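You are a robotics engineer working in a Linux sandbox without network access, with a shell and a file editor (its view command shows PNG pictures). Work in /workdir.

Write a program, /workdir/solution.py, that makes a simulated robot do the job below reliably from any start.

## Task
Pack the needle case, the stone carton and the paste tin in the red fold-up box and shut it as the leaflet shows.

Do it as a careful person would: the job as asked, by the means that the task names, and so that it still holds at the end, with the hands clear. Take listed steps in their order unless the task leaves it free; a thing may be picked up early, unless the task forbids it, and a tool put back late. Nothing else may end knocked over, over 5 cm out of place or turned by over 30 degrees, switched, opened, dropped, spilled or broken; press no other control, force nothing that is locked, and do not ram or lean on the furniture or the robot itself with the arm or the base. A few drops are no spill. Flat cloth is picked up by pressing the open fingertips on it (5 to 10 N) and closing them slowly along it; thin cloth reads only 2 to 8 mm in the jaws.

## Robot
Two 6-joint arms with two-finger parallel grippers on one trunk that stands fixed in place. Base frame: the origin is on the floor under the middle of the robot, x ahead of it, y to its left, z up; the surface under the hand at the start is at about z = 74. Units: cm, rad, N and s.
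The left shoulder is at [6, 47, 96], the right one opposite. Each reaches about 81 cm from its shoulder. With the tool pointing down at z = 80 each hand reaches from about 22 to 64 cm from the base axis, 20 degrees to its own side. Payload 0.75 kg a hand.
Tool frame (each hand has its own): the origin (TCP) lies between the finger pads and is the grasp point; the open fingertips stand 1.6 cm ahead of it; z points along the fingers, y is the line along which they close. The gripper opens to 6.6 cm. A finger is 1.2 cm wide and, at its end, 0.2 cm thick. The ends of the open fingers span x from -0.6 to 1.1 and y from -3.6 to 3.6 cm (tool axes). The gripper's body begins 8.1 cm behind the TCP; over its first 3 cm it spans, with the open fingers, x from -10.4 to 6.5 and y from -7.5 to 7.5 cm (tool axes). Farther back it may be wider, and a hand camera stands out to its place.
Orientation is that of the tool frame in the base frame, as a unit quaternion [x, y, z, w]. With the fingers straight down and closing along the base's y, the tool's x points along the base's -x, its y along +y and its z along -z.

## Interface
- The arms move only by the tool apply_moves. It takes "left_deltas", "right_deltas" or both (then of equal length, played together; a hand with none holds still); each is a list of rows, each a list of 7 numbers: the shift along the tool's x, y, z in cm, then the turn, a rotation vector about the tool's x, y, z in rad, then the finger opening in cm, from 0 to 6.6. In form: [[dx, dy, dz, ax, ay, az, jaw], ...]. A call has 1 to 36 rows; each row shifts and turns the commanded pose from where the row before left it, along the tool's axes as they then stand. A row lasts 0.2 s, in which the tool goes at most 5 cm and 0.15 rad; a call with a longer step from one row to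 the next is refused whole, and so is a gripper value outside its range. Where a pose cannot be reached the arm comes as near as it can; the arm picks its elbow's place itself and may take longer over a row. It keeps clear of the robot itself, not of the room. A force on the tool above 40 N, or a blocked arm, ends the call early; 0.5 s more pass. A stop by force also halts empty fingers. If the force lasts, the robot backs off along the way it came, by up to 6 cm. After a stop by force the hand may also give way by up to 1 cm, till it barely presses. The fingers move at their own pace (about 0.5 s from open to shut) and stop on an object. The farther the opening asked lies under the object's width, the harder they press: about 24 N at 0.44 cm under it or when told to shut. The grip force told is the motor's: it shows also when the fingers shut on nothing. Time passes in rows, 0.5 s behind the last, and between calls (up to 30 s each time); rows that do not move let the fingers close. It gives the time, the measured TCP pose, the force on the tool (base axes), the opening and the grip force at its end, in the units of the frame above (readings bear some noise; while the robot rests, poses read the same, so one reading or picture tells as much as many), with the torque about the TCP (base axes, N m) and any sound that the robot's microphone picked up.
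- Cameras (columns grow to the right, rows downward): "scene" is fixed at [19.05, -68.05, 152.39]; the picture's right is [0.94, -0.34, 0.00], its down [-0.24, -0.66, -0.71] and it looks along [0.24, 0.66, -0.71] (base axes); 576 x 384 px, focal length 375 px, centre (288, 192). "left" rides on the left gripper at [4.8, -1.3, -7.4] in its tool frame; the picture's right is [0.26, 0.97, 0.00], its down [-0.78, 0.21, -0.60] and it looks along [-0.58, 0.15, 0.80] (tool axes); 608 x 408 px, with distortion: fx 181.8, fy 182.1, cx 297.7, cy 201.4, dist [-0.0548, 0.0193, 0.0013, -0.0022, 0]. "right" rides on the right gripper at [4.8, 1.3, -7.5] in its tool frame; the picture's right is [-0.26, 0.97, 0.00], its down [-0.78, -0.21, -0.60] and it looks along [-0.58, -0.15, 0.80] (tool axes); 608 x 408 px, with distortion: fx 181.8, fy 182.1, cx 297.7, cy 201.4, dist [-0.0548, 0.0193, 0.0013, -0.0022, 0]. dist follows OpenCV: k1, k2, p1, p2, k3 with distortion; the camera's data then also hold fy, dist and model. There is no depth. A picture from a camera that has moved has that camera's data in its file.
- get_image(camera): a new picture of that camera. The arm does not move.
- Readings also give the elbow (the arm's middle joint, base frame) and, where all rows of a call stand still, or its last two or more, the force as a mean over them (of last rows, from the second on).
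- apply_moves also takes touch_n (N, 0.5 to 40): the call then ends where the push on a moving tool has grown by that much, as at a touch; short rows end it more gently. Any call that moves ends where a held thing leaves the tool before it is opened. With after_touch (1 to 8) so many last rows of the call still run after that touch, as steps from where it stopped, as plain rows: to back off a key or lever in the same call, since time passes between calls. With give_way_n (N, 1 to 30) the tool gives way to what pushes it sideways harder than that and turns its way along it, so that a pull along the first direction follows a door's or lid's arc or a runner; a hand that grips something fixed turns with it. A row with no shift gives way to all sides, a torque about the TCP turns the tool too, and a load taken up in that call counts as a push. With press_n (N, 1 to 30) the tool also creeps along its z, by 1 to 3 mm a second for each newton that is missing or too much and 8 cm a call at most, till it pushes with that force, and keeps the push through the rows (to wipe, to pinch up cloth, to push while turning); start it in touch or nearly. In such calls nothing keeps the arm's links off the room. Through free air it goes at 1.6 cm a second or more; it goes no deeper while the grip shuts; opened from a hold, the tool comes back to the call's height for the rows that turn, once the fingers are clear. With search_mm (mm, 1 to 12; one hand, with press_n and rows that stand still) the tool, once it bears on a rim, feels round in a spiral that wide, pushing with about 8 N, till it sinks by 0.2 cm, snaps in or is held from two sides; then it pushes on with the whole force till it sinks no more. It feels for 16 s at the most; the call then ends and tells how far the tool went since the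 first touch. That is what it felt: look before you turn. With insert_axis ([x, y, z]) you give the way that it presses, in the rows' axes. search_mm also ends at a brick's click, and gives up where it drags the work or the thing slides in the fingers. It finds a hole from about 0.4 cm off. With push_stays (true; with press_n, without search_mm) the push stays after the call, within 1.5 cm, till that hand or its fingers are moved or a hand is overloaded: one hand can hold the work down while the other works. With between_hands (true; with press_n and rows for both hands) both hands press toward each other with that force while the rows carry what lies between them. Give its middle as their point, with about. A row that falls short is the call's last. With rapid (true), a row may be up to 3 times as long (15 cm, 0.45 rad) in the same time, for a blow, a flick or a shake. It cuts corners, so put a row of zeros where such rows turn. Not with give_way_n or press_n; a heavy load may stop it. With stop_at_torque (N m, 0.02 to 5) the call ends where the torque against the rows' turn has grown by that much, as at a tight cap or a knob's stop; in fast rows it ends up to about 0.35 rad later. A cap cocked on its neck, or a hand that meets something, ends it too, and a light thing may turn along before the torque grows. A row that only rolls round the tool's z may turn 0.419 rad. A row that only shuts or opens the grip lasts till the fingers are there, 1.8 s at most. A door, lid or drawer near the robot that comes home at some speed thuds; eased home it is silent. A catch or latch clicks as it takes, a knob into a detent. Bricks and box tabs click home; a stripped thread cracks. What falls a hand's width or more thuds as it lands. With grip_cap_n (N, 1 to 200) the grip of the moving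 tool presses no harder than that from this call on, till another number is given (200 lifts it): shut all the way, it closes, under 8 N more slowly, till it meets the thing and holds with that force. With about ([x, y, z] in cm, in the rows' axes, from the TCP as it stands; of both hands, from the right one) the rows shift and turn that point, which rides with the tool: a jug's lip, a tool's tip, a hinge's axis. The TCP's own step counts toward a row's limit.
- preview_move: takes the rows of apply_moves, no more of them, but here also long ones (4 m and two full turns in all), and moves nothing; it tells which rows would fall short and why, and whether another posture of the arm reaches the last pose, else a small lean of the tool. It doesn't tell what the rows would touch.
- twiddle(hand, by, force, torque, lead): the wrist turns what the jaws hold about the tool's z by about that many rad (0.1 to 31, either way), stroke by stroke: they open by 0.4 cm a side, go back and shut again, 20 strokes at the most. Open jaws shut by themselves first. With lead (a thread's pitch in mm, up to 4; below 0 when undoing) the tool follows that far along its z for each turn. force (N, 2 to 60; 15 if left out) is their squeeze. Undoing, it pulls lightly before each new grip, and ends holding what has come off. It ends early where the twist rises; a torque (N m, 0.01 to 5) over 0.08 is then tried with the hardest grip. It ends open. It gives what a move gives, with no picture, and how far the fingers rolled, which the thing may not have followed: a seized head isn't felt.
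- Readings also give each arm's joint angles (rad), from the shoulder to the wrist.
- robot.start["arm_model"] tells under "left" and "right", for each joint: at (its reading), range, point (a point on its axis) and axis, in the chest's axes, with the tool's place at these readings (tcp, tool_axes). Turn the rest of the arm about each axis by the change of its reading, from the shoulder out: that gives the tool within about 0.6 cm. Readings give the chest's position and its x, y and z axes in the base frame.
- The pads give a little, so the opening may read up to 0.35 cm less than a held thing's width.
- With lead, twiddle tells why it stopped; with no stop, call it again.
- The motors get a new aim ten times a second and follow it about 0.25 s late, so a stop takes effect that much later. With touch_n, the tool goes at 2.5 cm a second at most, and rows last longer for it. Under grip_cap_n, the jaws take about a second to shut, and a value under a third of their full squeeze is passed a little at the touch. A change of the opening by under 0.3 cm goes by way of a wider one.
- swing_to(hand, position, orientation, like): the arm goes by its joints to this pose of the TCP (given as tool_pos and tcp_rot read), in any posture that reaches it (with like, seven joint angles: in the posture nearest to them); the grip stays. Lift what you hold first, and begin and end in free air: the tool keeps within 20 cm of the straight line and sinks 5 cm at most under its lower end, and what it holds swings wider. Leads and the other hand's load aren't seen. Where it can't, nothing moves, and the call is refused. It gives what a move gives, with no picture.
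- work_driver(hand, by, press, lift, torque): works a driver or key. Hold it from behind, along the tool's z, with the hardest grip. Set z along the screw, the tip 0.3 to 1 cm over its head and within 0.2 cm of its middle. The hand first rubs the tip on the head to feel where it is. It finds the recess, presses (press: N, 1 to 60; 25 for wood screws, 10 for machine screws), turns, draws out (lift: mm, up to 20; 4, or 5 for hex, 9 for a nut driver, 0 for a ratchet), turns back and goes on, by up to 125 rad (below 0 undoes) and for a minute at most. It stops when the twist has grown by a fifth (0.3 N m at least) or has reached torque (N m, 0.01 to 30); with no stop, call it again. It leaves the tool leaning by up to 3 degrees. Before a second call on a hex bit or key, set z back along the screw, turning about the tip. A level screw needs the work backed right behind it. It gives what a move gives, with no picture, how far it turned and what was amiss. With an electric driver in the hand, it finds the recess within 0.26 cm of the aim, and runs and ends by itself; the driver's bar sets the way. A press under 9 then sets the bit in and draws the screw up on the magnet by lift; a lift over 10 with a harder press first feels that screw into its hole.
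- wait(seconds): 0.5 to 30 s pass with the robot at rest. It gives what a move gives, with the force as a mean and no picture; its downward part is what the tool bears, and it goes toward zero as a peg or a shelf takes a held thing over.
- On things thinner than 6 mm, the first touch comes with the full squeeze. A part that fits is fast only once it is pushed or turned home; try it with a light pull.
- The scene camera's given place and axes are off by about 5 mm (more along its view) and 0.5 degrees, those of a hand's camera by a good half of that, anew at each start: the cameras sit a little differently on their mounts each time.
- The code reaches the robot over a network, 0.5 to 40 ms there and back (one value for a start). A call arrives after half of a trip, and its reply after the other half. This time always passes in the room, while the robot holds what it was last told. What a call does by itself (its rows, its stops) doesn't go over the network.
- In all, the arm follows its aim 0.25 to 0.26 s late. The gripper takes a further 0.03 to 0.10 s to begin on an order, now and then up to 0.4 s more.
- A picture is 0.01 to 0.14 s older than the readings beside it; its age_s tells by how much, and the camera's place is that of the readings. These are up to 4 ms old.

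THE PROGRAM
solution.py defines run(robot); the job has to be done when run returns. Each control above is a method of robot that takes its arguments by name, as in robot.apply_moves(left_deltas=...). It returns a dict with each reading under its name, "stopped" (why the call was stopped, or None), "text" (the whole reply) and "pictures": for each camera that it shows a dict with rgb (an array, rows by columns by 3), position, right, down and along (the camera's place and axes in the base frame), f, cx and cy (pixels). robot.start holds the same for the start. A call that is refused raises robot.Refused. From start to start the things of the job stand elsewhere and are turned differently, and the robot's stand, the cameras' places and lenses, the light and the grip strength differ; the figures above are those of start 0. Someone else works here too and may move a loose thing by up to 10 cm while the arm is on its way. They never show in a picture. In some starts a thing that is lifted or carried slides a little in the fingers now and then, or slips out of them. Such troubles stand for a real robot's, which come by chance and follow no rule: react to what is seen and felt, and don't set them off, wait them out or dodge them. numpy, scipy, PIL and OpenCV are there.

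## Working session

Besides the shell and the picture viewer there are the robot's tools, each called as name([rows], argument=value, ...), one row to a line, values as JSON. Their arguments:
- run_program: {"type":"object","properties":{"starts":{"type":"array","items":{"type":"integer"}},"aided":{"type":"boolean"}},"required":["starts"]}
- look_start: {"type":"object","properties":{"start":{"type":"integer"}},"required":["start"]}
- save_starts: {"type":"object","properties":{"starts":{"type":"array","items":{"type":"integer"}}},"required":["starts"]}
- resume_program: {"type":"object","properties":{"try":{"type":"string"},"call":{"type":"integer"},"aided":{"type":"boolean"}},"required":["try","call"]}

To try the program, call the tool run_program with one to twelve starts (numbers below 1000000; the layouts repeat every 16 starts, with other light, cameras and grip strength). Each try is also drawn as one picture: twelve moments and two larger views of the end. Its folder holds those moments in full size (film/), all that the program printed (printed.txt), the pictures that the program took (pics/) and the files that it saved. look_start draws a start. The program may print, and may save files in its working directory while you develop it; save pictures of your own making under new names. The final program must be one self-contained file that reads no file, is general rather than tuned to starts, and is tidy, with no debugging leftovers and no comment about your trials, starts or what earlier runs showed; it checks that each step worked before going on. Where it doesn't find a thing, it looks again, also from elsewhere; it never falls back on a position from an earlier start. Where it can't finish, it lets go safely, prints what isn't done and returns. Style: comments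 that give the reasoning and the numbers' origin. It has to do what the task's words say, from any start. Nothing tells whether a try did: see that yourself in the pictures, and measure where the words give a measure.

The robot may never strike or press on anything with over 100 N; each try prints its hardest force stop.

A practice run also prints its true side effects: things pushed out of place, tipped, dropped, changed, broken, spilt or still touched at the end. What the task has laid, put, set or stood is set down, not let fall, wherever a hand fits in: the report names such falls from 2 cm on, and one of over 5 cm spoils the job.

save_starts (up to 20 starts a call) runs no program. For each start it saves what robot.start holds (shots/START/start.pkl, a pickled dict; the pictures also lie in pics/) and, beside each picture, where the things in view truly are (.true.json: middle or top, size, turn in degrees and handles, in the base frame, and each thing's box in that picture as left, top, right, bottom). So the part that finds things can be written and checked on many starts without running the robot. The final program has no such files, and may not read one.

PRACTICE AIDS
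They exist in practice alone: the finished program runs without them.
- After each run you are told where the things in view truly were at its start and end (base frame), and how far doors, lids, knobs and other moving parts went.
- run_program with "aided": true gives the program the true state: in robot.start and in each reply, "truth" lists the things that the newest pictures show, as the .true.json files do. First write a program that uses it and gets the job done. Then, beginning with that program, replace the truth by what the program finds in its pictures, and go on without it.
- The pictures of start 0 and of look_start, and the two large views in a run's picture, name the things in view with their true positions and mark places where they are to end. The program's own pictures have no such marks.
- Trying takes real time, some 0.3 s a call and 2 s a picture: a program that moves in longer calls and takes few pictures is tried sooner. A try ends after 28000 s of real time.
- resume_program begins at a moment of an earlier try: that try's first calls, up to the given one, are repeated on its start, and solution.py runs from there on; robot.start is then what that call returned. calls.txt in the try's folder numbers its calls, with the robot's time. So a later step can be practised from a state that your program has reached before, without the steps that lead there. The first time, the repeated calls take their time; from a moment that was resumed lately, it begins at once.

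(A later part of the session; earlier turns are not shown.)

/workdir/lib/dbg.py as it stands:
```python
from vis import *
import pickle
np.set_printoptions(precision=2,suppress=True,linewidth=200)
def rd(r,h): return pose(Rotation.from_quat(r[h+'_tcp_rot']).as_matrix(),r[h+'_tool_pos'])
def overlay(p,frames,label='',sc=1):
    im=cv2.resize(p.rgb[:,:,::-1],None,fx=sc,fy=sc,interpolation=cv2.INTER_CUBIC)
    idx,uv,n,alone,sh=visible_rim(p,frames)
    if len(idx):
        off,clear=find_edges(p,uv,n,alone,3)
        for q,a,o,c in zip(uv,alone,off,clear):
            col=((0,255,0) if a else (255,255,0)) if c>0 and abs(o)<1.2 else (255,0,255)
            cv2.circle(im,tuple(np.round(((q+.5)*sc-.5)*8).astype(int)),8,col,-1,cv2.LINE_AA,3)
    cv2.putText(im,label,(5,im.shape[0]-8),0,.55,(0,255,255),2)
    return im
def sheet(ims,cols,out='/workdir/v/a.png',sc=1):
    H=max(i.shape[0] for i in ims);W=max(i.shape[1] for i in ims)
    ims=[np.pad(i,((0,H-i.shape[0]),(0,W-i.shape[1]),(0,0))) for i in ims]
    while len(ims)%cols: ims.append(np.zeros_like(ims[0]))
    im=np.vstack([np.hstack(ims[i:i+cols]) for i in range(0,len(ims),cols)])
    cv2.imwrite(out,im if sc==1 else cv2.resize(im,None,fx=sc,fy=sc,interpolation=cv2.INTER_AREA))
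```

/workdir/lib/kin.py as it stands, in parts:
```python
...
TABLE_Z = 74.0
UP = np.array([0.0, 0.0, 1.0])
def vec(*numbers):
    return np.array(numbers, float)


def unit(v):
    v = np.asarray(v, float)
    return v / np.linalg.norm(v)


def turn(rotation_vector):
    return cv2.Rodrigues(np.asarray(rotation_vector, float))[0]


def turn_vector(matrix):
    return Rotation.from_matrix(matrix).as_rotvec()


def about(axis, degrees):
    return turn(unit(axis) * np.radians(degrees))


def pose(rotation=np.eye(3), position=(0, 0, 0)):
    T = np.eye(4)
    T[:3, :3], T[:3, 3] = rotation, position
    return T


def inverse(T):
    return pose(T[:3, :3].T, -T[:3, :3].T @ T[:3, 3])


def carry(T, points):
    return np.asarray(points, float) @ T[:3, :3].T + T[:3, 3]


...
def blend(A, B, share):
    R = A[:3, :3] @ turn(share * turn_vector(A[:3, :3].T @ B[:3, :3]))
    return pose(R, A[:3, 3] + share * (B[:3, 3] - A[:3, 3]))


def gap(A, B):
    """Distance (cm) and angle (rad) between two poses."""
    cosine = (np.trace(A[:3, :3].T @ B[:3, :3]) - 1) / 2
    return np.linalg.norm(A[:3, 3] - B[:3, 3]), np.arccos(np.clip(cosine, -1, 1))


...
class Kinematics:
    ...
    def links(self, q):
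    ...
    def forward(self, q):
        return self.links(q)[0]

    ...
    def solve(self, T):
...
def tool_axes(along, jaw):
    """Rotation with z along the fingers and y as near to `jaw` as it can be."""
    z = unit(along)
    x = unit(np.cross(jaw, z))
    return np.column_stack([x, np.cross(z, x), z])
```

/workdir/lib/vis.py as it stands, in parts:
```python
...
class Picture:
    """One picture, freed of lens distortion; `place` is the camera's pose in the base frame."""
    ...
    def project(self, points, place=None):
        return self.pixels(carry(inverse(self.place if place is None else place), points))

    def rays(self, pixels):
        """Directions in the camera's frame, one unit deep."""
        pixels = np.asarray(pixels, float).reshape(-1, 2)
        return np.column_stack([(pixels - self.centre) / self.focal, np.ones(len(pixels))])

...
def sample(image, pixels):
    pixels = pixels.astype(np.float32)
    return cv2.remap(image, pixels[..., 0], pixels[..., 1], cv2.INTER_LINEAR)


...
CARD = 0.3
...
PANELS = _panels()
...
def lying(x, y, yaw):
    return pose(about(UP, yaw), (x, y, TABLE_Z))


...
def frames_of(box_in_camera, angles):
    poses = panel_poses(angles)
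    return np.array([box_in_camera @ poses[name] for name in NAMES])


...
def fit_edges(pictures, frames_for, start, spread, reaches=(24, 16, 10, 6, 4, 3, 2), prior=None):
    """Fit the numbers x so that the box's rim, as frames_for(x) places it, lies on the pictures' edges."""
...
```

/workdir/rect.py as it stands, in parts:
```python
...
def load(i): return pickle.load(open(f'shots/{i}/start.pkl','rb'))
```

View /workdir/v/a.png

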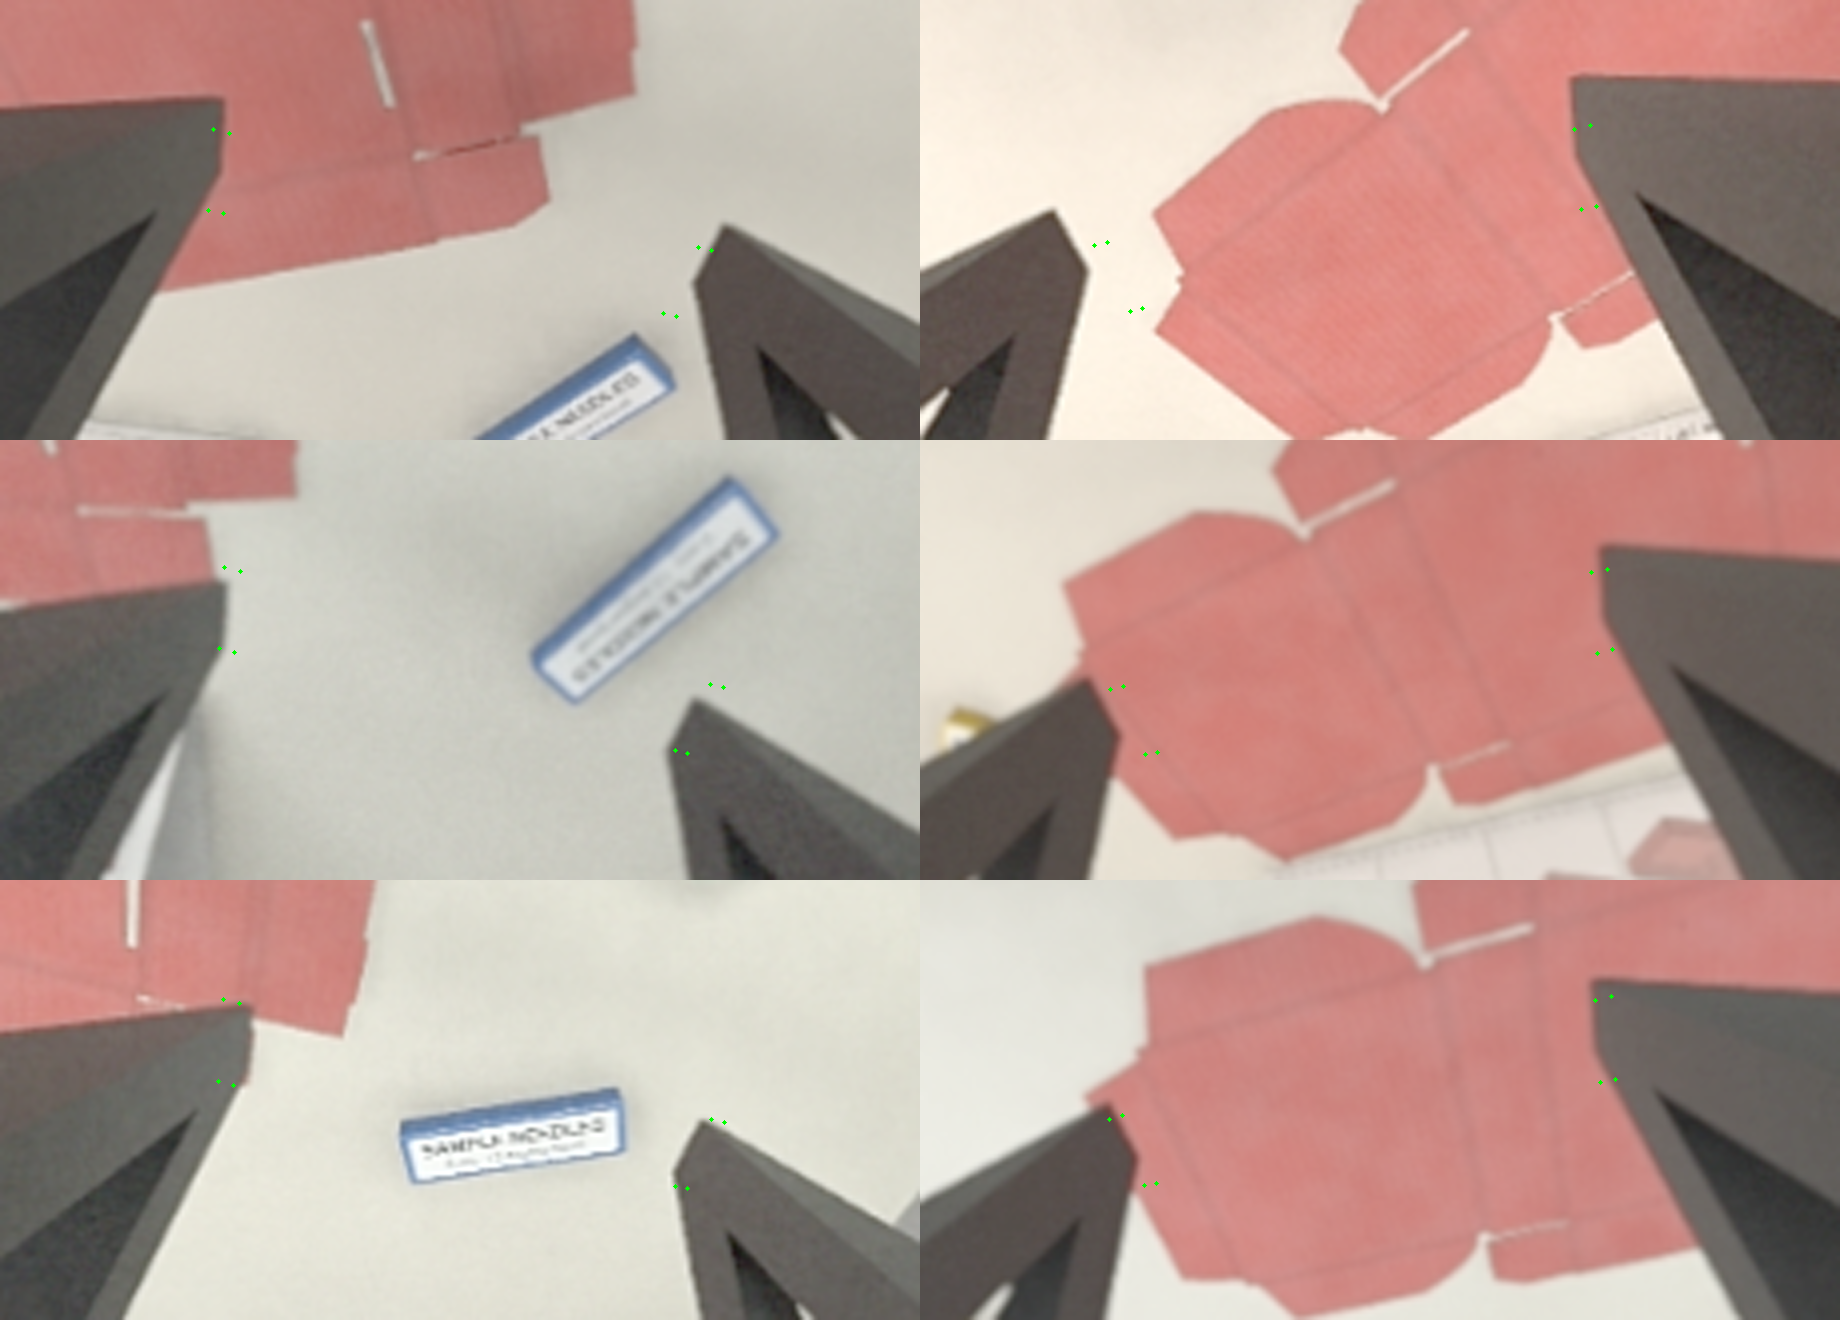

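```bash
cd /workdir; cat > an4.py <<'E'
import sys; sys.path.insert(0,'/workdir/lib')
from dbg import *
from scipy.optimize import least_squares
data=[]
for i in range(16):
  for h,sd in (('left',1),('right',-1)):
    s=pickle.load(open(f'shots/{i}/start.pkl','rb')); p=Picture(s['pictures'][h]); M=rd(s,h); C=inverse(M)@p.place
    R=cv2.GaussianBlur(p.rgb[:,:,0].astype(np.float32),(0,0),.6)
    out=[];ok=True
    for y in (-3.3*sd,3.3*sd):   # near finger, far finger
        A=p.project(vec(.6,y,1.6),C);B=p.project(vec(-.6,y,1.6),C)
        A2=p.project(vec(.6+.6,y+np.sign(y)*(.5 if y*sd<0 else .2),.3),C);B2=p.project(vec(-.6,y,-.4),C)
        poly=np.array([A2,A,B,B2]); cen=poly.mean(0)
        def pts(poly,k):
            a,b=poly[k],poly[k+1];t=unit(b-a);n=vec(t[1],-t[0]); n*=np.sign((.5*(a+b)-poly.mean(0))@n)
            return a+np.linspace(.18,.85,12)[:,None]*(b-a),n
        best=None
        P=np.vstack([pts(poly,k)[0] for k in range(3)]);N=np.vstack([[pts(poly,k)[1]]*12 for k in range(3)])
        sh=np.array([(a,b) for a in range(-20,21) for b in range(-20,21)],float)
        L=np.log(R+10)
        sc=(np.minimum(sample(L,P[None]+sh[:,None]+2.5*N)-sample(L,P[None]+sh[:,None]-2.5*N),.8)).sum(1)
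        poly=poly+sh[np.argmax(sc)]
        for it in range(3):
            lines=[]
            for k in range(3):
                P,n=pts(poly,k); st=np.arange(-5,5.01,.25)
                pr=sample(R,P[:,None]+st[None,:,None]*n); g=pr[:,6:]-pr[:,:-6]
                g=np.maximum(g-.5*g.max(1,keepdims=True),0); o=(g*st[3:-3]).sum(1)/(g.sum(1)+1e-9)
                Q=P+o[:,None]*n; l=cv2.fitLine(Q.astype(np.float32),cv2.DIST_HUBER,0,.01,.01).ravel(); lines.append(l)
                res=np.abs((Q-l[2:])@vec(l[1],-l[0])).max()
                if it==2 and res>.7: ok=False
            def X(l,m): 
                t=np.linalg.solve(np.c_[l[:2],-m[:2]],m[2:]-l[2:]); return l[2:]+t[0]*l[:2]
            A=X(lines[0],lines[1]);B=X(lines[1],lines[2])
            dA=lines[0][:2]*np.sign(lines[0][:2]@(poly[0]-poly[1]));dB=lines[2][:2]*np.sign(lines[2][:2]@(poly[3]-poly[2]))
            poly=np.array([A+dA*25,A,B,B+dB*25])
        out.append(poly)
    out=np.array(out)
    P=[]
    for f in range(2):
        for k,z in enumerate((0.3,1.6,1.6,0.3)):
            r=p.rays(out[f,k])[0]@C[:3,:3].T; 
            if k in (0,3): # direction: intersect with plane z=.3 for A2, with the pad's plane for B2
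                pass
            Q=C[:3,3]+r*(z-C[2,3])/r[2]; P.append(Q[:2]*[1,sd])
    P=np.array(P)
    if ok: data.append((p,C,sd,out,P))
    print(i,h[0],ok,p.focal[0],C[:3,3],P[[1,2,5,6]].ravel())
P=np.array([d[4] for d in data]);print(len(P),P.mean(0),P.std(0))
print('tip gap',(P[:,5,1]-P[:,1,1]).mean(),(P[:,5,1]-P[:,1,1]).std(),'width',(P[:,1,0]-P[:,2,0]).mean(),(P[:,5,0]-P[:,6,0]).mean())
E
python3 an4.py
```

```text
0 l True 181.8 [ 4.89 -1.21 -7.44] [ 1.31 -3.18  0.33 -3.16  1.28  3.16  0.3   3.14]
0 r True 181.8 [ 4.81  1.41 -7.43] [ 1.05 -3.79 -0.   -3.79  1.    2.82  0.02  2.82]
1 l True 181.8 [ 4.87 -1.25 -7.42] [ 1.2  -3.03  0.21 -3.01  1.15  3.38  0.34  3.22]
1 r True 181.8 [ 4.85  1.4  -7.43] [ 0.68 -3.81 -0.36 -3.81  0.63  2.81 -0.41  2.81]
2 l True 181.8 [ 4.89 -1.22 -7.43] [ 1.08 -3.07  0.08 -3.06  1.01  3.3   0.    3.3 ]
2 r True 181.8 [ 4.86  1.39 -7.41] [ 0.73 -3.03 -0.26 -3.01  0.67  3.17 -0.29  3.17]
3 l True 181.8 [ 4.9  -1.21 -7.42] [ 1.1  -3.36  0.   -3.37  1.08  3.46  0.03  3.47]
3 r True 181.8 [ 4.81  1.4  -7.46] [ 1.34 -3.28  0.22 -3.26  1.31  3.77  0.22  3.76]
4 l False 181.8 [ 4.76 -1.18 -7.42] [ 0.59 -3.16 -0.48 -3.15  0.59  3.4  -0.43  3.4 ]
4 r True 181.8 [ 4.72  1.28 -7.46] [ 0.67 -3.69 -0.46 -3.7   0.64  3.38 -0.51  3.45]
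5 l True 181.8 [ 4.89 -1.24 -7.44] [ 0.98 -3.39 -0.04 -3.32  0.99  3.56 -0.09  3.56]
5 r True 181.8 [ 4.87  1.44 -7.43] [ 1.08 -3.52  0.01 -3.5   1.05  3.21  0.01  3.21]
6 l True 181.8 [ 4.82 -1.35 -7.41] [ 0.47 -3.43 -0.51 -3.42  0.39  3.15 -0.65  3.16]
6 r True 181.8 [ 4.9   1.22 -7.43] [ 0.99 -3.4  -0.11 -3.39  0.97  3.68 -0.17  3.7 ]
7 l True 181.8 [ 4.82 -1.22 -7.42] [ 0.65 -3.21 -0.41 -3.2   0.64  3.32 -0.35  3.33]
7 r True 181.8 [ 4.77  1.37 -7.44] [ 1.02 -3.24  0.01 -3.22  1.04  3.24 -0.02  3.25]
8 l True 181.8 [ 4.73 -1.32 -7.44] [ 1.   -3.53 -0.06 -3.53  0.92  3.1  -0.1   3.11]
8 r True 181.8 [ 4.82  1.15 -7.45] [ 0.59 -3.35 -0.42 -3.34  0.56  3.05 -0.44  3.05]
9 l True 181.8 [ 4.74 -1.31 -7.42] [ 0.66 -3.13 -0.2  -3.06  0.6   3.14 -0.36  3.14]
9 r True 181.8 [ 4.74  1.16 -7.44] [ 0.94 -3.25 -0.12 -3.23  0.87  3.37 -0.1   3.36]
10 l False 181.8 [ 4.77 -1.29 -7.44] [ 0.51 -3.41 -0.55 -3.38  0.48  3.34 -0.92  3.36]
10 r False 181.8 [ 4.74  1.18 -7.43] [ 0.71 -2.8  -0.29 -2.79  0.66  3.57 -0.34  3.57]
11 l True 181.8 [ 4.9  -1.25 -7.47] [ 0.91 -3.8  -0.12 -3.77  0.91  2.85 -0.11  2.86]
11 r True 181.8 [ 4.94  1.4  -7.45] [ 0.89 -3.63 -0.19 -3.64  0.81  3.05 -0.19  3.03]
12 l True 181.8 [ 4.87 -1.28 -7.45] [ 0.79 -3.55 -0.26 -3.55  0.77  2.91 -0.2   2.9 ]
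12 r True 181.8 [ 4.93  1.34 -7.44] [ 1.1  -3.18  0.09 -3.18  1.    3.3   0.04  3.28]
13 l True 181.8 [ 4.79 -1.28 -7.44] [ 1.   -3.32 -0.04 -3.34  0.91  3.27 -0.08  3.25]
13 r True 181.8 [ 4.81  1.19 -7.44] [ 0.64 -3.21 -0.46 -3.19  0.63  3.54 -0.42  3.56]
14 l True 181.8 [ 4.83 -1.38 -7.49] [ 1.21 -3.57  0.13 -3.55  1.15  3.29  0.13  3.27]
14 r True 181.8 [ 4.88  1.21 -7.46] [ 0.67 -3.11 -0.42 -3.09  0.64  3.62 -0.4   3.63]
15 l True 181.8 [ 4.75 -1.38 -7.46] [ 0.62 -3.58 -0.42 -3.58  0.58  2.91 -0.42  2.91]
15 r True 181.8 [ 4.86  1.19 -7.44] [ 0.89 -3.39 -0.17 -3.41  0.84  3.08 -0.15  3.09]
29 [[ 1.11 -4.12]
 [ 0.91 -3.38]
 [-0.14 -3.37]
 [-0.79 -3.56]
 [ 1.1   3.96]
 [ 0.86  3.24]
 [-0.15  3.23]
 [-0.89  3.54]] [[0.23 0.2 ]
 [0.23 0.23]
 [0.23 0.23]
 [0.23 0.23]
 [0.24 0.23]
 [0.23 0.25]
 [0.24 0.25]
 [0.25 0.26]]
tip gap 6.617331149206655 0.2269435307492178 width 1.0418271627652986 1.0136218313007348
```

```bash
cd /workdir; cat > an5.py <<'E'
import sys; sys.path.insert(0,'/workdir/lib')
from dbg import *
from scipy.optimize import least_squares
D=pickle.load(open('runs/003_start15/log.pkl','rb'))
def res(p):
    R=[]
    for e in D['log']:
        h=e['h'];k=Kinematics(1 if h=='left' else -1);k.UPPER,k.CRANK,k.FORE,k.HAND=p[:4];k.shoulder=k.shoulder+[p[4],0,p[5]]
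        R.append(k.forward(np.delete(e['r'][h+'_joint angles'],2))[:3,3]-e['r'][h+'_tool_pos'])
    return np.ravel(R)
s=least_squares(res,[30.594,.1974,30,19.97,0,0]);print(np.round(s.x,4).tolist(),res(s.x).std())
E
python3 an5.py
cd lib; cat > arm.py <<'E'
from vis import *

OPEN = 6.6
TIP = vec(0.38, 0.0, 1.6)       # middle of the fingertips' end in the tool frame


class Stuck(Exception):
    """A step cannot be done; the text says which."""


class Arm:
    """One arm. `goal` and `actual` are true tool poses; `aim` is the pose that the motors are told."""

    def __init__(self, name, side, readings):
        self.name, self.side, self.kin = name, side, Kinematics(side)
        self.offsets = np.zeros(6)
        axes = np.array([[0.26 * side, 0.966, 0], [-0.776, 0.208 * side, -0.595], [-0.575, 0.154 * side, 0.804]]).T
        u, _, vt = np.linalg.svd(axes)
        self.mount = pose(u @ vt, (4.83, -1.29 * side, -7.44))
        self.jaw = OPEN
        self.bias = np.zeros(6)
        self.read(readings)
        self.start_from_readings()

    def read(self, readings):
        self.joints = np.delete(readings[self.name + "_joint angles"], 2)
        self.width = readings[self.name + "_grip_width"]
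        self.force = np.array(readings.get(self.name + "_mean force", readings[self.name + "_wrist_force"]))

    def start_from_readings(self):
        self.aim, self.goal = self.kin.forward(self.joints), self.actual
        self.lead, self.heading = np.zeros(6), np.zeros(6)

    @property
    def actual(self):
        return self.kin.forward(self.joints + self.offsets)

    @property
    def camera(self):
        return self.actual @ self.mount

    def motor_joints(self, T):
        q = self.kin.solve(T)
        return None if q is None else q - self.offsets

    def margin(self, T):
        """How far (rad) the nearest joint stays from its end at the true pose T; below 0 if out of reach."""
        q = self.motor_joints(T)
        return -1.0 if q is None else float(min((q - self.kin.LOW).min(), (self.kin.HIGH - q).min(),
                                                q[2] - self.kin.CRANK - 0.12, q[4] - 0.03))

    def friction(self, q, heading):
        """By how much each joint's aim has to lead for the joint to move in the sense `heading`."""
        wrist = self.kin.links(q)[2][3] - self.kin.shoulder
        r = np.hypot(wrist[0], wrist[1])
        rising = vec(0.12, 1.15 - 0.0135 * r, 0.3 + 0.009 * r, 0.15, 0.0, 0.25)
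        falling = vec(-0.12, 0.05 - 0.040 * r, -0.15, -0.15, -0.35, -0.25)
        return np.radians((rising + falling) / 2 + heading * (rising - falling) / 2)

    def rows(self, poses, jaws):
        rows, before = [], self.motor_joints(self.goal)
        for T, jaw in zip(poses, jaws):
            q = self.motor_joints(T)
            if q is None:
                raise Stuck(f"the {self.name} hand cannot reach {np.round(T[:3, 3], 1)}")
            self.heading = np.clip(self.heading + (q - before) / np.radians(0.1), -1, 1)
            wanted = self.friction(q, self.heading) + self.bias
            self.lead = self.lead + np.clip(wanted - self.lead, -0.03, 0.03)
            aim = self.kin.forward(np.clip(q + self.lead, self.kin.LOW + 0.003, self.kin.HIGH - 0.003))
            distance, angle = gap(self.aim, aim)
            aim = blend(self.aim, aim, min(1.0, 4.9 / (distance + 1e-9), 0.148 / (angle + 1e-9)))
            step = inverse(self.aim) @ aim
            rows.append([float(v) for v in (*step[:3, 3], *turn_vector(step[:3, :3]), jaw)])
            self.aim, self.goal, self.jaw, before = aim, T, jaw, q
        return rows


class Robot:
    def __init__(self, link):
        self.link = link
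        self.left, self.right = Arm("left", 1, link.start), Arm("right", -1, link.start)
        self.arms = (self.left, self.right)
        self.heard = ""

    def note(self, reply):
        for arm in self.arms:
            arm.read(reply)
        self.heard += " ".join(line for line in reply["text"].split("\n") if "sound" in line or "heard" in line)
        return reply

    def picture(self, name):
        return Picture(self.link.get_image(camera=name)["pictures"][name])

    def swing(self, arm, T):
        q = arm.motor_joints(T)
        aim = arm.kin.forward(q)
        self.note(self.link.swing_to(hand=arm.name, position=aim[:3, 3].tolist(),
                                     orientation=Rotation.from_matrix(aim[:3, :3]).as_quat().tolist(),
                                     like=np.insert(q, 2, 0).tolist()))
        arm.aim, arm.goal, arm.lead, arm.heading = aim, T, np.zeros(6), np.zeros(6)

    def follow(self, paths, speed=8.0, **options):
        """Play {arm: [pose or (pose, opening), ...]} at `speed` cm/s; all lists are equally long."""
        poses, jaws = {arm: [] for arm in paths}, {arm: [] for arm in paths}
        last = {arm: (arm.goal, arm.jaw) for arm in paths}
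        for points in zip(*paths.values()):
            points = {arm: p if isinstance(p, tuple) else (p, last[arm][1]) for arm, p in zip(paths, points)}
            gaps = np.array([gap(last[arm][0], points[arm][0]) for arm in paths]).max(axis=0)
            n = max(1, int(np.ceil(max(gaps[0] / (0.2 * speed), gaps[1] / min(0.11, 0.02 * speed)) - 1e-6)))
            for arm in paths:
                poses[arm] += [blend(last[arm][0], points[arm][0], (i + 1) / n) for i in range(n)]
                jaws[arm] += [points[arm][1]] * n
            last = points
        count = len(next(iter(poses.values())))
        for i in range(0, count, 36):
            rows = {arm.name + "_deltas": arm.rows(poses[arm][i:i + 36], jaws[arm][i:i + 36]) for arm in paths}
            reply = self.note(self.link.apply_moves(**rows, **options))
            if reply["stopped"] or "out of reach" in reply["text"]:
                print("STOP", reply["stopped"], [l for l in reply["text"].split("\n") if "reach" in l])
                for arm in paths:
                    arm.start_from_readings()
                return False
        return True

    def move(self, arm, *points, speed=8.0, **options):
        return self.follow({arm: list(points)}, speed, **options)

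    def grip(self, arm, jaw, **options):
        return self.move(arm, (arm.goal, jaw), **options)

    def travel(self, goals, speed=1.0):
        """Go to the poses by the straight way in joint space."""
        ends = {arm: (arm.kin.solve(arm.goal), arm.kin.solve(T)) for arm, T in goals.items()}
        n = int(max(np.abs(b - a).max() for a, b in ends.values()) / 0.05) + 2
        paths = {}
        for arm, (a, b) in ends.items():
            paths[arm] = [arm.kin.forward(a + (b - a) * s) for s in np.linspace(0, 1, n + 1)]
        cost = np.max([[max(gap(p, q)[0] / 3.2, gap(p, q)[1] / 0.1) for p, q in zip(path, path[1:])]
                       for path in paths.values()], axis=0) / speed
        total = np.r_[0, np.cumsum(cost + 1e-6)]
        shares = np.interp(np.linspace(0, total[-1], int(total[-1]) + 2)[1:], total, np.linspace(0, 1, n + 1))
        return self.follow({arm: [arm.kin.forward(a + (b - a) * s) for s in shares] for arm, (a, b) in ends.items()}, 18.0)
E
cat > calib.py <<'E'
from arm import *
from scipy.optimize import least_squares


def nudged(T, x):
    """T shifted by x[:3] (cm) and turned by x[3:] (degrees) along its own axes."""
    return T @ pose(turn(np.radians(x[3:6])), x[:3])


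def difference(A, B):
    D = inverse(A) @ B
    return np.r_[D[:3, 3], np.degrees(turn_vector(D[:3, :3]))]


def top_view(picture, image, z, place=None, cell=0.5):
    """`image` as seen from above on the level z; rows run along x from 0, columns along y from -70."""
    x, y = np.meshgrid(np.arange(0, 90, cell), np.arange(-70, 70, cell), indexing="ij")
    P = carry(inverse(picture.place if place is None else place), np.stack([x, y, np.full_like(x, z)], -1))
    return sample(image, np.where(P[..., 2:] > 1, np.clip(picture.pixels(P), -9, 9999), -9))


def find_flat_blank(views):
    """Best place (x, y, yaw) of the flat blank in [(picture, place), ...] and the share of it that shows red."""
    red = sum(top_view(p, p.red, TABLE_Z + CARD, place) for p, place in views)
    light = sum(top_view(p, p.light, TABLE_Z + CARD, place) for p, place in views)
    evidence = np.pad((red - light) / np.maximum(1, red + light), 76).astype(np.float32)
    best = (-np.inf,)
    for yaw in range(0, 360, 4):
        shape = np.zeros((153, 153), np.uint8)
        for _, _, _, outline in PANELS.values():
            corners = outline @ about(UP, yaw)[:2, :2].T / 0.5 + 76
            cv2.fillPoly(shape, [np.round(corners[:, ::-1] * 8).astype(np.int32)], 1, shift=3)
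        template = 2.0 * shape - cv2.dilate(shape, np.ones((9, 9), np.uint8))
        score = cv2.matchTemplate(evidence, template.astype(np.float32), cv2.TM_CCORR)
        i, j = np.unravel_index(np.argmax(score), score.shape)
        if score[i, j] > best[0]:
            seen = np.sum(np.maximum(evidence[i:i + 153, j:j + 153], 0) * shape) / shape.sum()
            best = (score[i, j], vec(0.5 * i, 0.5 * j - 70, yaw), seen)
    return best[1:]


def camera_over_blank(picture, guess, doubt):
    """The camera's pose in the flat blank's frame, its covariance and the number of matched rim points."""
    def frames_for(x):
        return [frames_of(inverse(nudged(guess, x)), {})]
    starts = [np.zeros(6)]
    if doubt > 1:
        starts += [np.r_[0, 0, 0, a, b, c] for a in (-6, 0, 6) for b in (-6, 0, 6) for c in (-5, 5)]
    spread = [2, 2, 2, 6, 6, 6]
    fits = [fit_edges([picture], frames_for, x, spread, (24, 16, 10, 6, 3), prior=np.zeros(6)) for x in starts]
    x = max(fits, key=lambda fit: fit[2])[0]
    x, covariance, matched = fit_edges([picture], frames_for, x, spread, (4, 3, 2), prior=np.zeros(6))
    return nudged(guess, x), covariance, matched


def finger_corners(arm):
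    """Per open finger: a point up its front edge, the tip's two corners and a point up its back edge."""
    return [np.array([(1.1, y * (1.22 if y * arm.side < 0 else 1.21), 0.3), (0.89, y, 1.6),
                      (-0.14, y, 1.6), (-0.84, y * 1.075, 0.3)]) for y in (-3.3, 3.3)]


def see_fingertips(arm, pictures):
    """Pixels of the four tip corners. The fingers are what stays dark in all pictures of the hand's camera."""
    bright = np.percentile([np.exp(p.shade) for p in pictures], 75, axis=0).astype(np.float32)
    shifts = np.array([(a, b) for a in range(-22, 23) for b in range(-22, 23)], float)
    steps = np.arange(-5, 5.01, 0.25)

    def along_edges(corners):
        for a, b in zip(corners, corners[1:]):
            normal = unit(vec(b[1] - a[1], a[0] - b[0]))
            normal *= np.sign(((a + b) / 2 - corners.mean(axis=0)) @ normal)
            yield a + np.linspace(0.18, 0.85, 12)[:, None] * (b - a), normal

    found = []
    for finger in finger_corners(arm):
        corners = pictures[0].project(finger, arm.mount)
        score = sum(np.minimum(np.log(sample(bright, P + shifts[:, None] + 2.5 * n) /
                                      sample(bright, P + shifts[:, None] - 2.5 * n)), 0.8).sum(axis=1)
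                    for P, n in along_edges(corners))
        corners = corners + shifts[np.argmax(score)]
        for _ in range(3):
            lines = []
            for P, n in along_edges(corners):
                profile = sample(bright, P[:, None] + steps[None, :, None] * n)
                rise = profile[:, 6:] - profile[:, :-6]
                rise = np.maximum(rise - 0.5 * rise.max(axis=1, keepdims=True), 0)
                edge = P + ((rise @ steps[3:-3]) / (rise.sum(axis=1) + 1e-9))[:, None] * n
                dx, dy, x, y = cv2.fitLine(edge.astype(np.float32), cv2.DIST_HUBER, 0, 0.01, 0.01).ravel()
                lines.append(vec(dy, -dx, dx * y - dy * x))
            for k in (0, 1):
                crossing = np.cross(lines[k], lines[k + 1])
                corners[[3 * k, 1 + k]] += crossing[:2] / crossing[2] - corners[1 + k]
        found.append(corners[1:3])
    return np.vstack(found)


def solve_calibration(arms, sightings, tips, blank):
    """Joint offsets, camera mounts and the blank's place from {arm: [(joints, camera in blank, covariance)]}."""
    def misses(x):
        box, out = lying(*x[:3]), [(x[:3] - blank) / [2, 2, 3]]
        for arm, own in zip(arms, x[3:].reshape(-1, 12)):
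            mount = nudged(arm.mount, own[6:])
            out.append(own / [1.5, 1.5, 1.5, 5, 3, 5, 0.25, 0.25, 0.25, 0.4, 0.4, 0.4])
            for joints, camera, covariance in sightings[arm]:
                d = difference(camera, inverse(box) @ arm.kin.forward(joints + np.radians(own[:6])) @ mount)
                out.append(np.linalg.solve(np.linalg.cholesky(covariance + np.diag([0.06] * 3 + [0.2] * 3) ** 2), d))
            if arm in tips:
                picture, pixels = tips[arm]
                out.append((picture.project(np.vstack([f[1:3] for f in finger_corners(arm)]), mount) - pixels).ravel() / 0.7)
        return np.concatenate(out)
    fit = least_squares(misses, np.r_[blank, np.zeros(12 * len(arms))], loss="soft_l1", f_scale=2.0)
    return fit.x[:3], fit.x[3:].reshape(-1, 12), fit.fun


def viewpoints(arm, middle):
    """Reachable poses that show the blank from well apart in all three wrist joints."""
    out = unit((middle - arm.kin.shoulder) * [1, 1, 0])
    across = np.cross(UP, out)
    poses = []
    for swerve, roll, height, tilt in ((0, 0, 24, 15), (28, -55, 20, 20), (-25, 10, 17, 32), (-20, 75, 22, 10), (10, -110, 15, 30), (5, 30, 13, 10)):
        along = unit(-UP + out * np.tan(np.radians(tilt)) + across * arm.side * np.tan(np.radians(swerve)))
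        R = tool_axes(along, across) @ about(UP, roll * arm.side)
        gaze = R @ vec(-0.12, 0, 1)
        T = pose(R, middle + gaze * height / gaze[2])
        for _ in range(40):
            if arm.margin(T) > 0.2 and T[0, 3] > 27:
                poses.append(T)
                break
            T = pose(R, T[:3, 3] + (vec(1, 0, 0) if T[0, 3] <= 27 else -out))
    return poses


def parked(arm):
    return pose(tool_axes(-UP, vec(0.6 * arm.side, 1, 0)), (34, 38 * arm.side, 100))


def calibrate(robot, log=None):
    for arm in robot.arms:
        robot.swing(arm, parked(arm))
    scene = robot.picture("scene")
    blank, seen = find_flat_blank([(scene, scene.place)])
    sightings, tips = {arm: [] for arm in robot.arms}, {}
    for arm in robot.arms:
        pictures, own = [], np.zeros(12)
        for T in viewpoints(arm, carry(lying(*blank), (0, 3, 0))):
            robot.travel({arm: T})
            picture = robot.picture(arm.name)
            guess = inverse(lying(*blank)) @ arm.kin.forward(arm.joints + np.radians(own[:6])) @ nudged(arm.mount, own[6:])
            camera, covariance, matched = camera_over_blank(picture, guess, 2 if len(pictures) < 2 else 0)
            print(arm.name, round(matched), difference(guess, camera))
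            if log is not None:
                log.append((picture, frames_of(inverse(camera), {})))
            pictures.append(picture)
            sightings[arm].append((arm.joints, camera, covariance))
            own = solve_calibration([arm], sightings, {}, blank)[1][0]
        tips[arm] = pictures[0], see_fingertips(arm, pictures)
        robot.travel({arm: parked(arm)})
    blank, found, misses = solve_calibration(robot.arms, sightings, tips, blank)
    for arm, own in zip(robot.arms, found):
        motor = arm.motor_joints(arm.goal)
        arm.offsets, arm.mount = np.radians(own[:6]), nudged(arm.mount, own[6:])
        arm.goal = arm.kin.forward(motor + arm.offsets)
    print(blank, found, np.sqrt(np.mean(misses ** 2)), np.abs(misses).max())
    return blank
E
cat > dev.py <<'E'
"""Development harness: counts calls, logs, checkpoints, truth."""
import pickle, os, glob, time, copy
from dbg import *
SHORT={'right side':'side+','left side':'side-','right back ear':'back ear+','left back ear':'back ear-','right front ear':'front ear+','left front ear':'front ear-','back wall':'back','front wall':'front','wall top':'top','inner wall':'inner','lid':'lid','lid flap':'flap','right lid wing':'wing+','left lid wing':'wing-'}
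class Link:
    def __init__(s,r,n=0):
        s.r=r; s.start=r.start; s.Refused=r.Refused; s.n=n; s.log=[]; s.angles={}; s.box=None; s.things={}; s.robot=None; s.t=r.start.get('t',0); s.pics=[]; s.take(r.start)
    def take(s,rep):
        s.fresh=set()
        for t in rep.get('truth',[]) or []:
            n=t['name']
            if n=='red fold-up box': s.box=t
            elif n[16:] in SHORT: s.angles[SHORT[n[16:]]]=t['now']; s.fresh.add(SHORT[n[16:]])
            else: s.things[n]=t
    def __getattr__(s,name):
        if name.startswith('__') or name=='r': raise AttributeError(name)
        f=getattr(s.r,name)
        def call(**kw):
            s.n+=1
            rep=f(**kw); s.take(rep); s.t=rep.get('t',s.t); s.last=rep
            if name=='get_image': s.pics.append((s.n,kw['camera'],rep['pictures'][kw['camera']]))
            if s.robot is not None and 't' in rep:
                s.log.append(dict(n=s.n,name=name,kw=kw,text=rep['text'],stopped=rep['stopped'],arms={a.name:dict(aim=a.aim.copy(),goal=a.goal.copy(),heading=a.heading.copy(),bias=a.bias.copy(),offsets=a.offsets.copy(),q=np.delete(rep[a.name+'_joint angles'],2),F=rep.get(a.name+'_mean force',rep[a.name+'_wrist_force'])) for a in s.robot.arms}))
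                extra=[l for l in rep['text'].split('\n') if not l.startswith(('left_','right_','t:','chest','left joints','right joints'))]
                if extra: print('   [%d t=%.1f]'%(s.n,s.t),extra)
            return rep
        return call
    def truth(s,label=''):
        if s.box is None: return
        print('  TRUE',label,'#%d t=%.0f'%(s.n,s.t),s.box['centre'],s.box['yaw'],'tilt',s.box['tilt'],{k:(v if k in s.fresh else '(%g)'%v) for k,v in sorted(s.angles.items()) if abs(v)>=1})
def save(link,name,state):
    rb=link.robot; rb.link=None
    pickle.dump((link.n,link.t,state,link.angles),open(f'ck_{name}.pkl','wb')); rb.link=link
    print('CHECKPOINT',name,'call',link.n,'t',link.t)
def load(r,path):
    n,t,state,angles=pickle.load(open('/workdir/runs/'+path,'rb'))
    link=Link(r,n); link.angles={**angles,**link.angles}
    return link,state
def dump(link):
    pickle.dump(link.log,open('log.pkl','wb'))
E
cat > ../solution.py <<'E'
import sys; sys.path.insert(0,'/workdir/lib')
from calib import *
import dev
def run(r):
    link=dev.Link(r); robot=link.robot=Robot(link)
    log=[]
    blank=calibrate(robot,log)
    link.truth()
    dev.sheet([dev.overlay(*l) for l in log],4,'cal.png',.7)
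    robot.move(robot.left,robot.left.goal)
    dev.save(link,'cal',(robot,blank))
    dev.dump(link)
E
```

```text
[30.5834, 0.1959, 30.0073, 19.9799, -0.0022, 0.01] 0.031235322899514178
```

run_program(starts=[15], aided=true)

```text
start 15: the program ran to its end; ended at 69 s after 30 calls; force stops 0; side effects: none; picture: runs/004_start15/film.png
truly, at the start (base frame, cm): needle case middle [65.9, 39.5, 74.9], turned 152.0 degrees; red fold-up box inside top [38.4, 12.2, 74.3], turned -170.0 degrees; stone carton middle [59.2, -35.2, 75.0], turned -102.0 degrees; paste tin middle [40.3, 40.8, 75.0], turned -91.0 degrees; red fold-up box middle [38.4, 12.4, 74.1], turned -170.0 degrees; red fold-up box wall top middle [36.0, 26.0, 74.1], turned to -0.0 degrees (shut 90.0, open 0.0); red fold-up box inner wall middle [35.5, 28.7, 74.1], turned to 0.0 degrees (shut 90.0, open 0.0); red fold-up box front wall middle [36.5, 23.3, 74.1], turned to -0.0 degrees (shut 90.0, open 0.0); red fold-up box right back ear middle [28.9, -0.4, 74.1], turned to 0.0 degrees (shut 90.0, open 0.0); red fold-up box left front ear middle [47.8, 25.5, 74.1], turned to -0.0 degrees (shut 90.0, open 0.0); red fold-up box right lid wing middle [31.8, -11.0, 74.1], turned to 0.0 degrees (shut 90.0, open 0.0); red fold-up box back wall middle [40.3, 1.5, 74.1], turned to -0.0 degrees (shut 90.0, open 0.0); red fold-up box right side middle [27.0, 10.4, 74.1], turned to 0.0 degrees (shut 90.0, open 0.0); red fold-up box lid middle [42.1, -8.9, 74.1], turned to 0.0 degrees (shut 90.0, open 0.0); red fold-up box right front ear middle [25.1, 21.5, 74.1], turned to -0.0 degrees (shut 90.0, open 0.0); red fold-up box left side middle [49.8, 14.4, 74.1], turned to 0.0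 degrees (shut 90.0, open 0.0)
truly, at the end (base frame, cm): needle case middle [65.9, 39.5, 74.9], turned 152.0 degrees; red fold-up box inside top [38.4, 12.2, 74.3], turned -170.0 degrees; stone carton middle [59.2, -35.2, 75.0], turned -102.0 degrees; paste tin middle [40.3, 40.8, 75.0], turned -91.0 degrees; red fold-up box middle [38.4, 12.4, 74.1], turned -170.0 degrees; red fold-up box inner wall middle [35.5, 28.7, 74.1], turned to 0.0 degrees (shut 90.0, open 0.0); red fold-up box wall top middle [36.0, 26.0, 74.1], turned to -0.0 degrees (shut 90.0, open 0.0); red fold-up box front wall middle [36.5, 23.3, 74.1], turned to -0.0 degrees (shut 90.0, open 0.0); red fold-up box right front ear middle [25.1, 21.5, 74.1], turned to -0.0 degrees (shut 90.0, open 0.0); red fold-up box left front ear middle [47.8, 25.5, 74.1], turned to -0.0 degrees (shut 90.0, open 0.0); red fold-up box lid flap middle [43.8, -18.8, 74.1], turned to 0.0 degrees (shut 90.0, open 0.0); red fold-up box right lid wing middle [31.8, -11.0, 74.1], turned to 0.0 degrees (shut 90.0, open 0.0); red fold-up box right side middle [27.0, 10.4, 74.1], turned to 0.0 degrees (shut 90.0, open 0.0); red fold-up box left side middle [49.8, 14.4, 74.1], turned to 0.0 degrees (shut 90.0, open 0.0); red fold-up box lid middle [42.1, -8.9, 74.1], turned to 0.0 degrees (shut 90.0, open 0.0); red fold-up box left lid wing middle [52.6, -7.4, 74.1], turned to 0.0 degrees (shut 90.0, open 0.0)
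truly, parts that move: red fold-up box wall top turns from 90 (shut) to 0 (open) degrees: -0 at the start, -0 to -0 on the way, -0 at the end; red fold-up box inner wall turns from 90 (shut) to 0 (open) degrees: 0 at the start, 0 to 0 on the way, 0 at the end; red fold-up box front wall turns from 90 (shut) to 0 (open) degrees: -0 at the start, -0 to -0 on the way, -0 at the end; red fold-up box right back ear turns from 90 (shut) to 0 (open) degrees: 0 at the start, 0 to 0 on the way, 0 at the end; red fold-up box left front ear turns from 90 (shut) to 0 (open) degrees: -0 at the start, -0 to -0 on the way, -0 at the end; red fold-up box right lid wing turns from 90 (shut) to 0 (open) degrees: 0 at the start, 0 to 0 on the way, 0 at the end; red fold-up box back wall turns from 90 (shut) to 0 (open) degrees: -0 at the start, -0 to -0 on the way, -0 at the end; red fold-up box right side turns from 90 (shut) to 0 (open) degrees: 0 at the start, 0 to 0 on the way, 0 at the end
left 312 [-0.58 -1.03 -1.6  -2.54  4.34 -6.54]
left 189 [ 1.17 -0.53 -1.44 -0.93  1.51 -1.08]
left 165 [-1.08 -1.72 -2.47 -0.74  1.7  -0.65]
left 244 [-2.7  -0.68 -0.72 -0.24  1.36 -1.51]
left 215 [ 1.45  1.1  -0.83 -0.75  1.23 -1.41]
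left 153 [-1.1  -1.23 -1.58  0.36  0.95 -1.42]
right 220 [  1.21   0.32   0.98  -1.72   1.23 -10.36]
right 230 [ 1.26 -0.57 -1.63 -0.48  0.68  1.18]
right 161 [ 0.63  0.69  1.6   0.58  1.54 -1.26]
right 213 [-1.15  1.53  1.62  0.15  1.67 -1.07]
right 223 [-0.32 -1.73 -0.92  0.64  1.4  -1.52]
right 138 [ 1.17  1.45  0.98 -0.28  1.   -1.35]
[ 38.83  11.79 189.09] [[ 1.11  0.37 -0.71 -0.42 -2.1   6.2   0.3  -0.09 -0.27 -0.23 -0.07 -0.16]
 [ 1.84  0.46 -0.26 -6.69 -0.21 -2.46 -0.18  0.03 -0.1  -0.11 -0.26 -0.17]] 0.6760749590622683 2.259301299933516
  TRUE  #29 t=68 [38.4, 12.4, 74.1] -170.0 tilt 0 {}
CHECKPOINT cal call 30 t 69.0
```

```bash
cd /workdir; sed -i 's/UPPER, CRANK, FORE, HAND = .*/UPPER, CRANK, FORE, HAND = 30.59, 0.1959, 30.0, 19.98/' lib/kin.py; cat > slack.py <<'E'
import sys; sys.path.insert(0,'/workdir/lib')
from calib import *
from dbg import *
L=pickle.load(open(f'/workdir/runs/{sys.argv[1]}/log.pkl','rb'))
lo=int(sys.argv[2]) if len(sys.argv)>2 else 0; hi=int(sys.argv[3]) if len(sys.argv)>3 else 1e9
for e in L:
    if not lo<=e['n']<=hi: continue
    for h,sd in (('left',1),('right',-1)):
        if h+'_deltas' in e['kw'] or e['kw'].get('hand')==h:
            a=e['arms'][h];k=Kinematics(sd);qa=k.solve(a['aim']);T=k.forward(a['q']+a['offsets'])
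            print(e['n'],h[0],'hd',a['heading'].round().astype(int),'slack',np.degrees(qa-a['q']).round(2),'miss',(T[:3,3]-a['goal'][:3,3]).round(2),'r',np.hypot(*(k.links(a['q'])[2][3]-k.shoulder)[:2]).round(),'F',a['F'])
E
python3 slack.py 004_start15
```

```text
1 l hd [0 0 0 0 0 0] slack [ 12.32  16.93 -21.94   0.11   3.81  43.03] miss [-5.84 10.78 -0.92] r 30.0 F [6.7, -1.5, 1.4]
2 r hd [0 0 0 0 0 0] slack [ 44.63  38.48 -55.59   0.17  16.42  75.4 ] miss [  5.43 -34.82  -1.59] r 30.0 F [6.1, 2.5, 1.7]
4 l hd [ 1  1 -1  0 -1  1] slack [ 0.31 -0.19 -0.72 -0.   -0.34  0.25] miss [-0.08  0.28 -0.93] r 34.0 F [-4.8, 5.4, -1.6]
6 l hd [ 1  1 -1 -1  1  1] slack [ 0.31 -0.01 -0.92 -0.41  0.58  0.41] miss [-0.05  0.28 -0.89] r 41.0 F [-1.1, 7.6, -1.2]
8 l hd [-1 -1  1  1 -1 -1] slack [-0.54 -1.77  0.09  0.41  0.08 -0.62] miss [-0.37 -0.04 -0.66] r 29.0 F [6.8, -2.5, -2.4]
10 l hd [ 1  1 -1 -1  1 -1] slack [ 0.28 -0.17 -0.78 -0.23  0.28 -0.35] miss [-0.12  0.17 -0.87] r 44.0 F [-7.2, 3.2, -1.4]
12 l hd [ 1 -1  1 -1 -1  1] slack [ 0.3  -1.9  -0.07 -0.29 -0.21  0.52] miss [-0.16  0.48 -0.84] r 31.0 F [3.6, -5.6, -3.0]
14 l hd [-1  1 -1  1  1 -1] slack [-0.14  0.04 -0.9   0.22  0.13 -0.47] miss [-0.32  0.4  -0.8 ] r 41.0 F [-5.2, 5.8, -0.4]
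16 l hd [-1 -1  1  1  1  1] slack [-0.18 -1.99  0.22  0.04  0.38  0.23] miss [ 0.   -0.07 -0.62] r 30.0 F [6.4, -2.4, 1.4]
17 r hd [ 1  1 -1  0 -1  1] slack [ 0.26 -0.42 -0.72 -0.17 -0.29  0.36] miss [-0.01 -0.18 -1.21] r 52.0 F [-5.5, -9.6, -2.4]
19 r hd [ 1  1 -1 -1  1  1] slack [ 0.09 -0.2  -1.35 -0.36  0.46  0.25] miss [-0.15 -0.2  -1.32] r 57.0 F [-2.4, -14.8, -1.9]
21 r hd [-1 -1  1  1 -1 -1] slack [-0.35 -2.65  0.23  0.82 -0.21 -0.74] miss [-0.33 -0.21 -1.18] r 46.0 F [7.6, 6.4, -2.1]
23 r hd [ 1  1 -1 -1  1 -1] slack [ 0.17  0.03 -1.88 -0.18  0.86 -0.18] miss [-0.11 -0.14 -1.26] r 57.0 F [-11.8, -11.2, -2.4]
25 r hd [ 1 -1  1 -1 -1  1] slack [ 0.13 -2.69  0.17 -0.14 -0.42  0.07] miss [-0.13 -0.39 -1.16] r 49.0 F [3.9, 10.0, -1.8]
27 r hd [-1  1 -1  1  1 -1] slack [-0.07  0.1  -1.69 -0.03  0.78 -0.14] miss [-0.16 -0.31 -1.14] r 58.0 F [-7.7, -15.3, -1.2]
29 r hd [-1 -1  1  1 -1  1] slack [-0.52 -1.19 -0.18  0.15  0.03 -0.12] miss [-0.26  0.13 -0.41] r 29.0 F [6.8, 2.3, 1.9]
30 l hd [-1 -1  1  1  1  1] slack [ 0.11 -1.19 -0.24 -0.02  0.15  0.23] miss [-0.28  0.16 -0.45] r 29.0 F [2.34, -0.85, -0.54]
```

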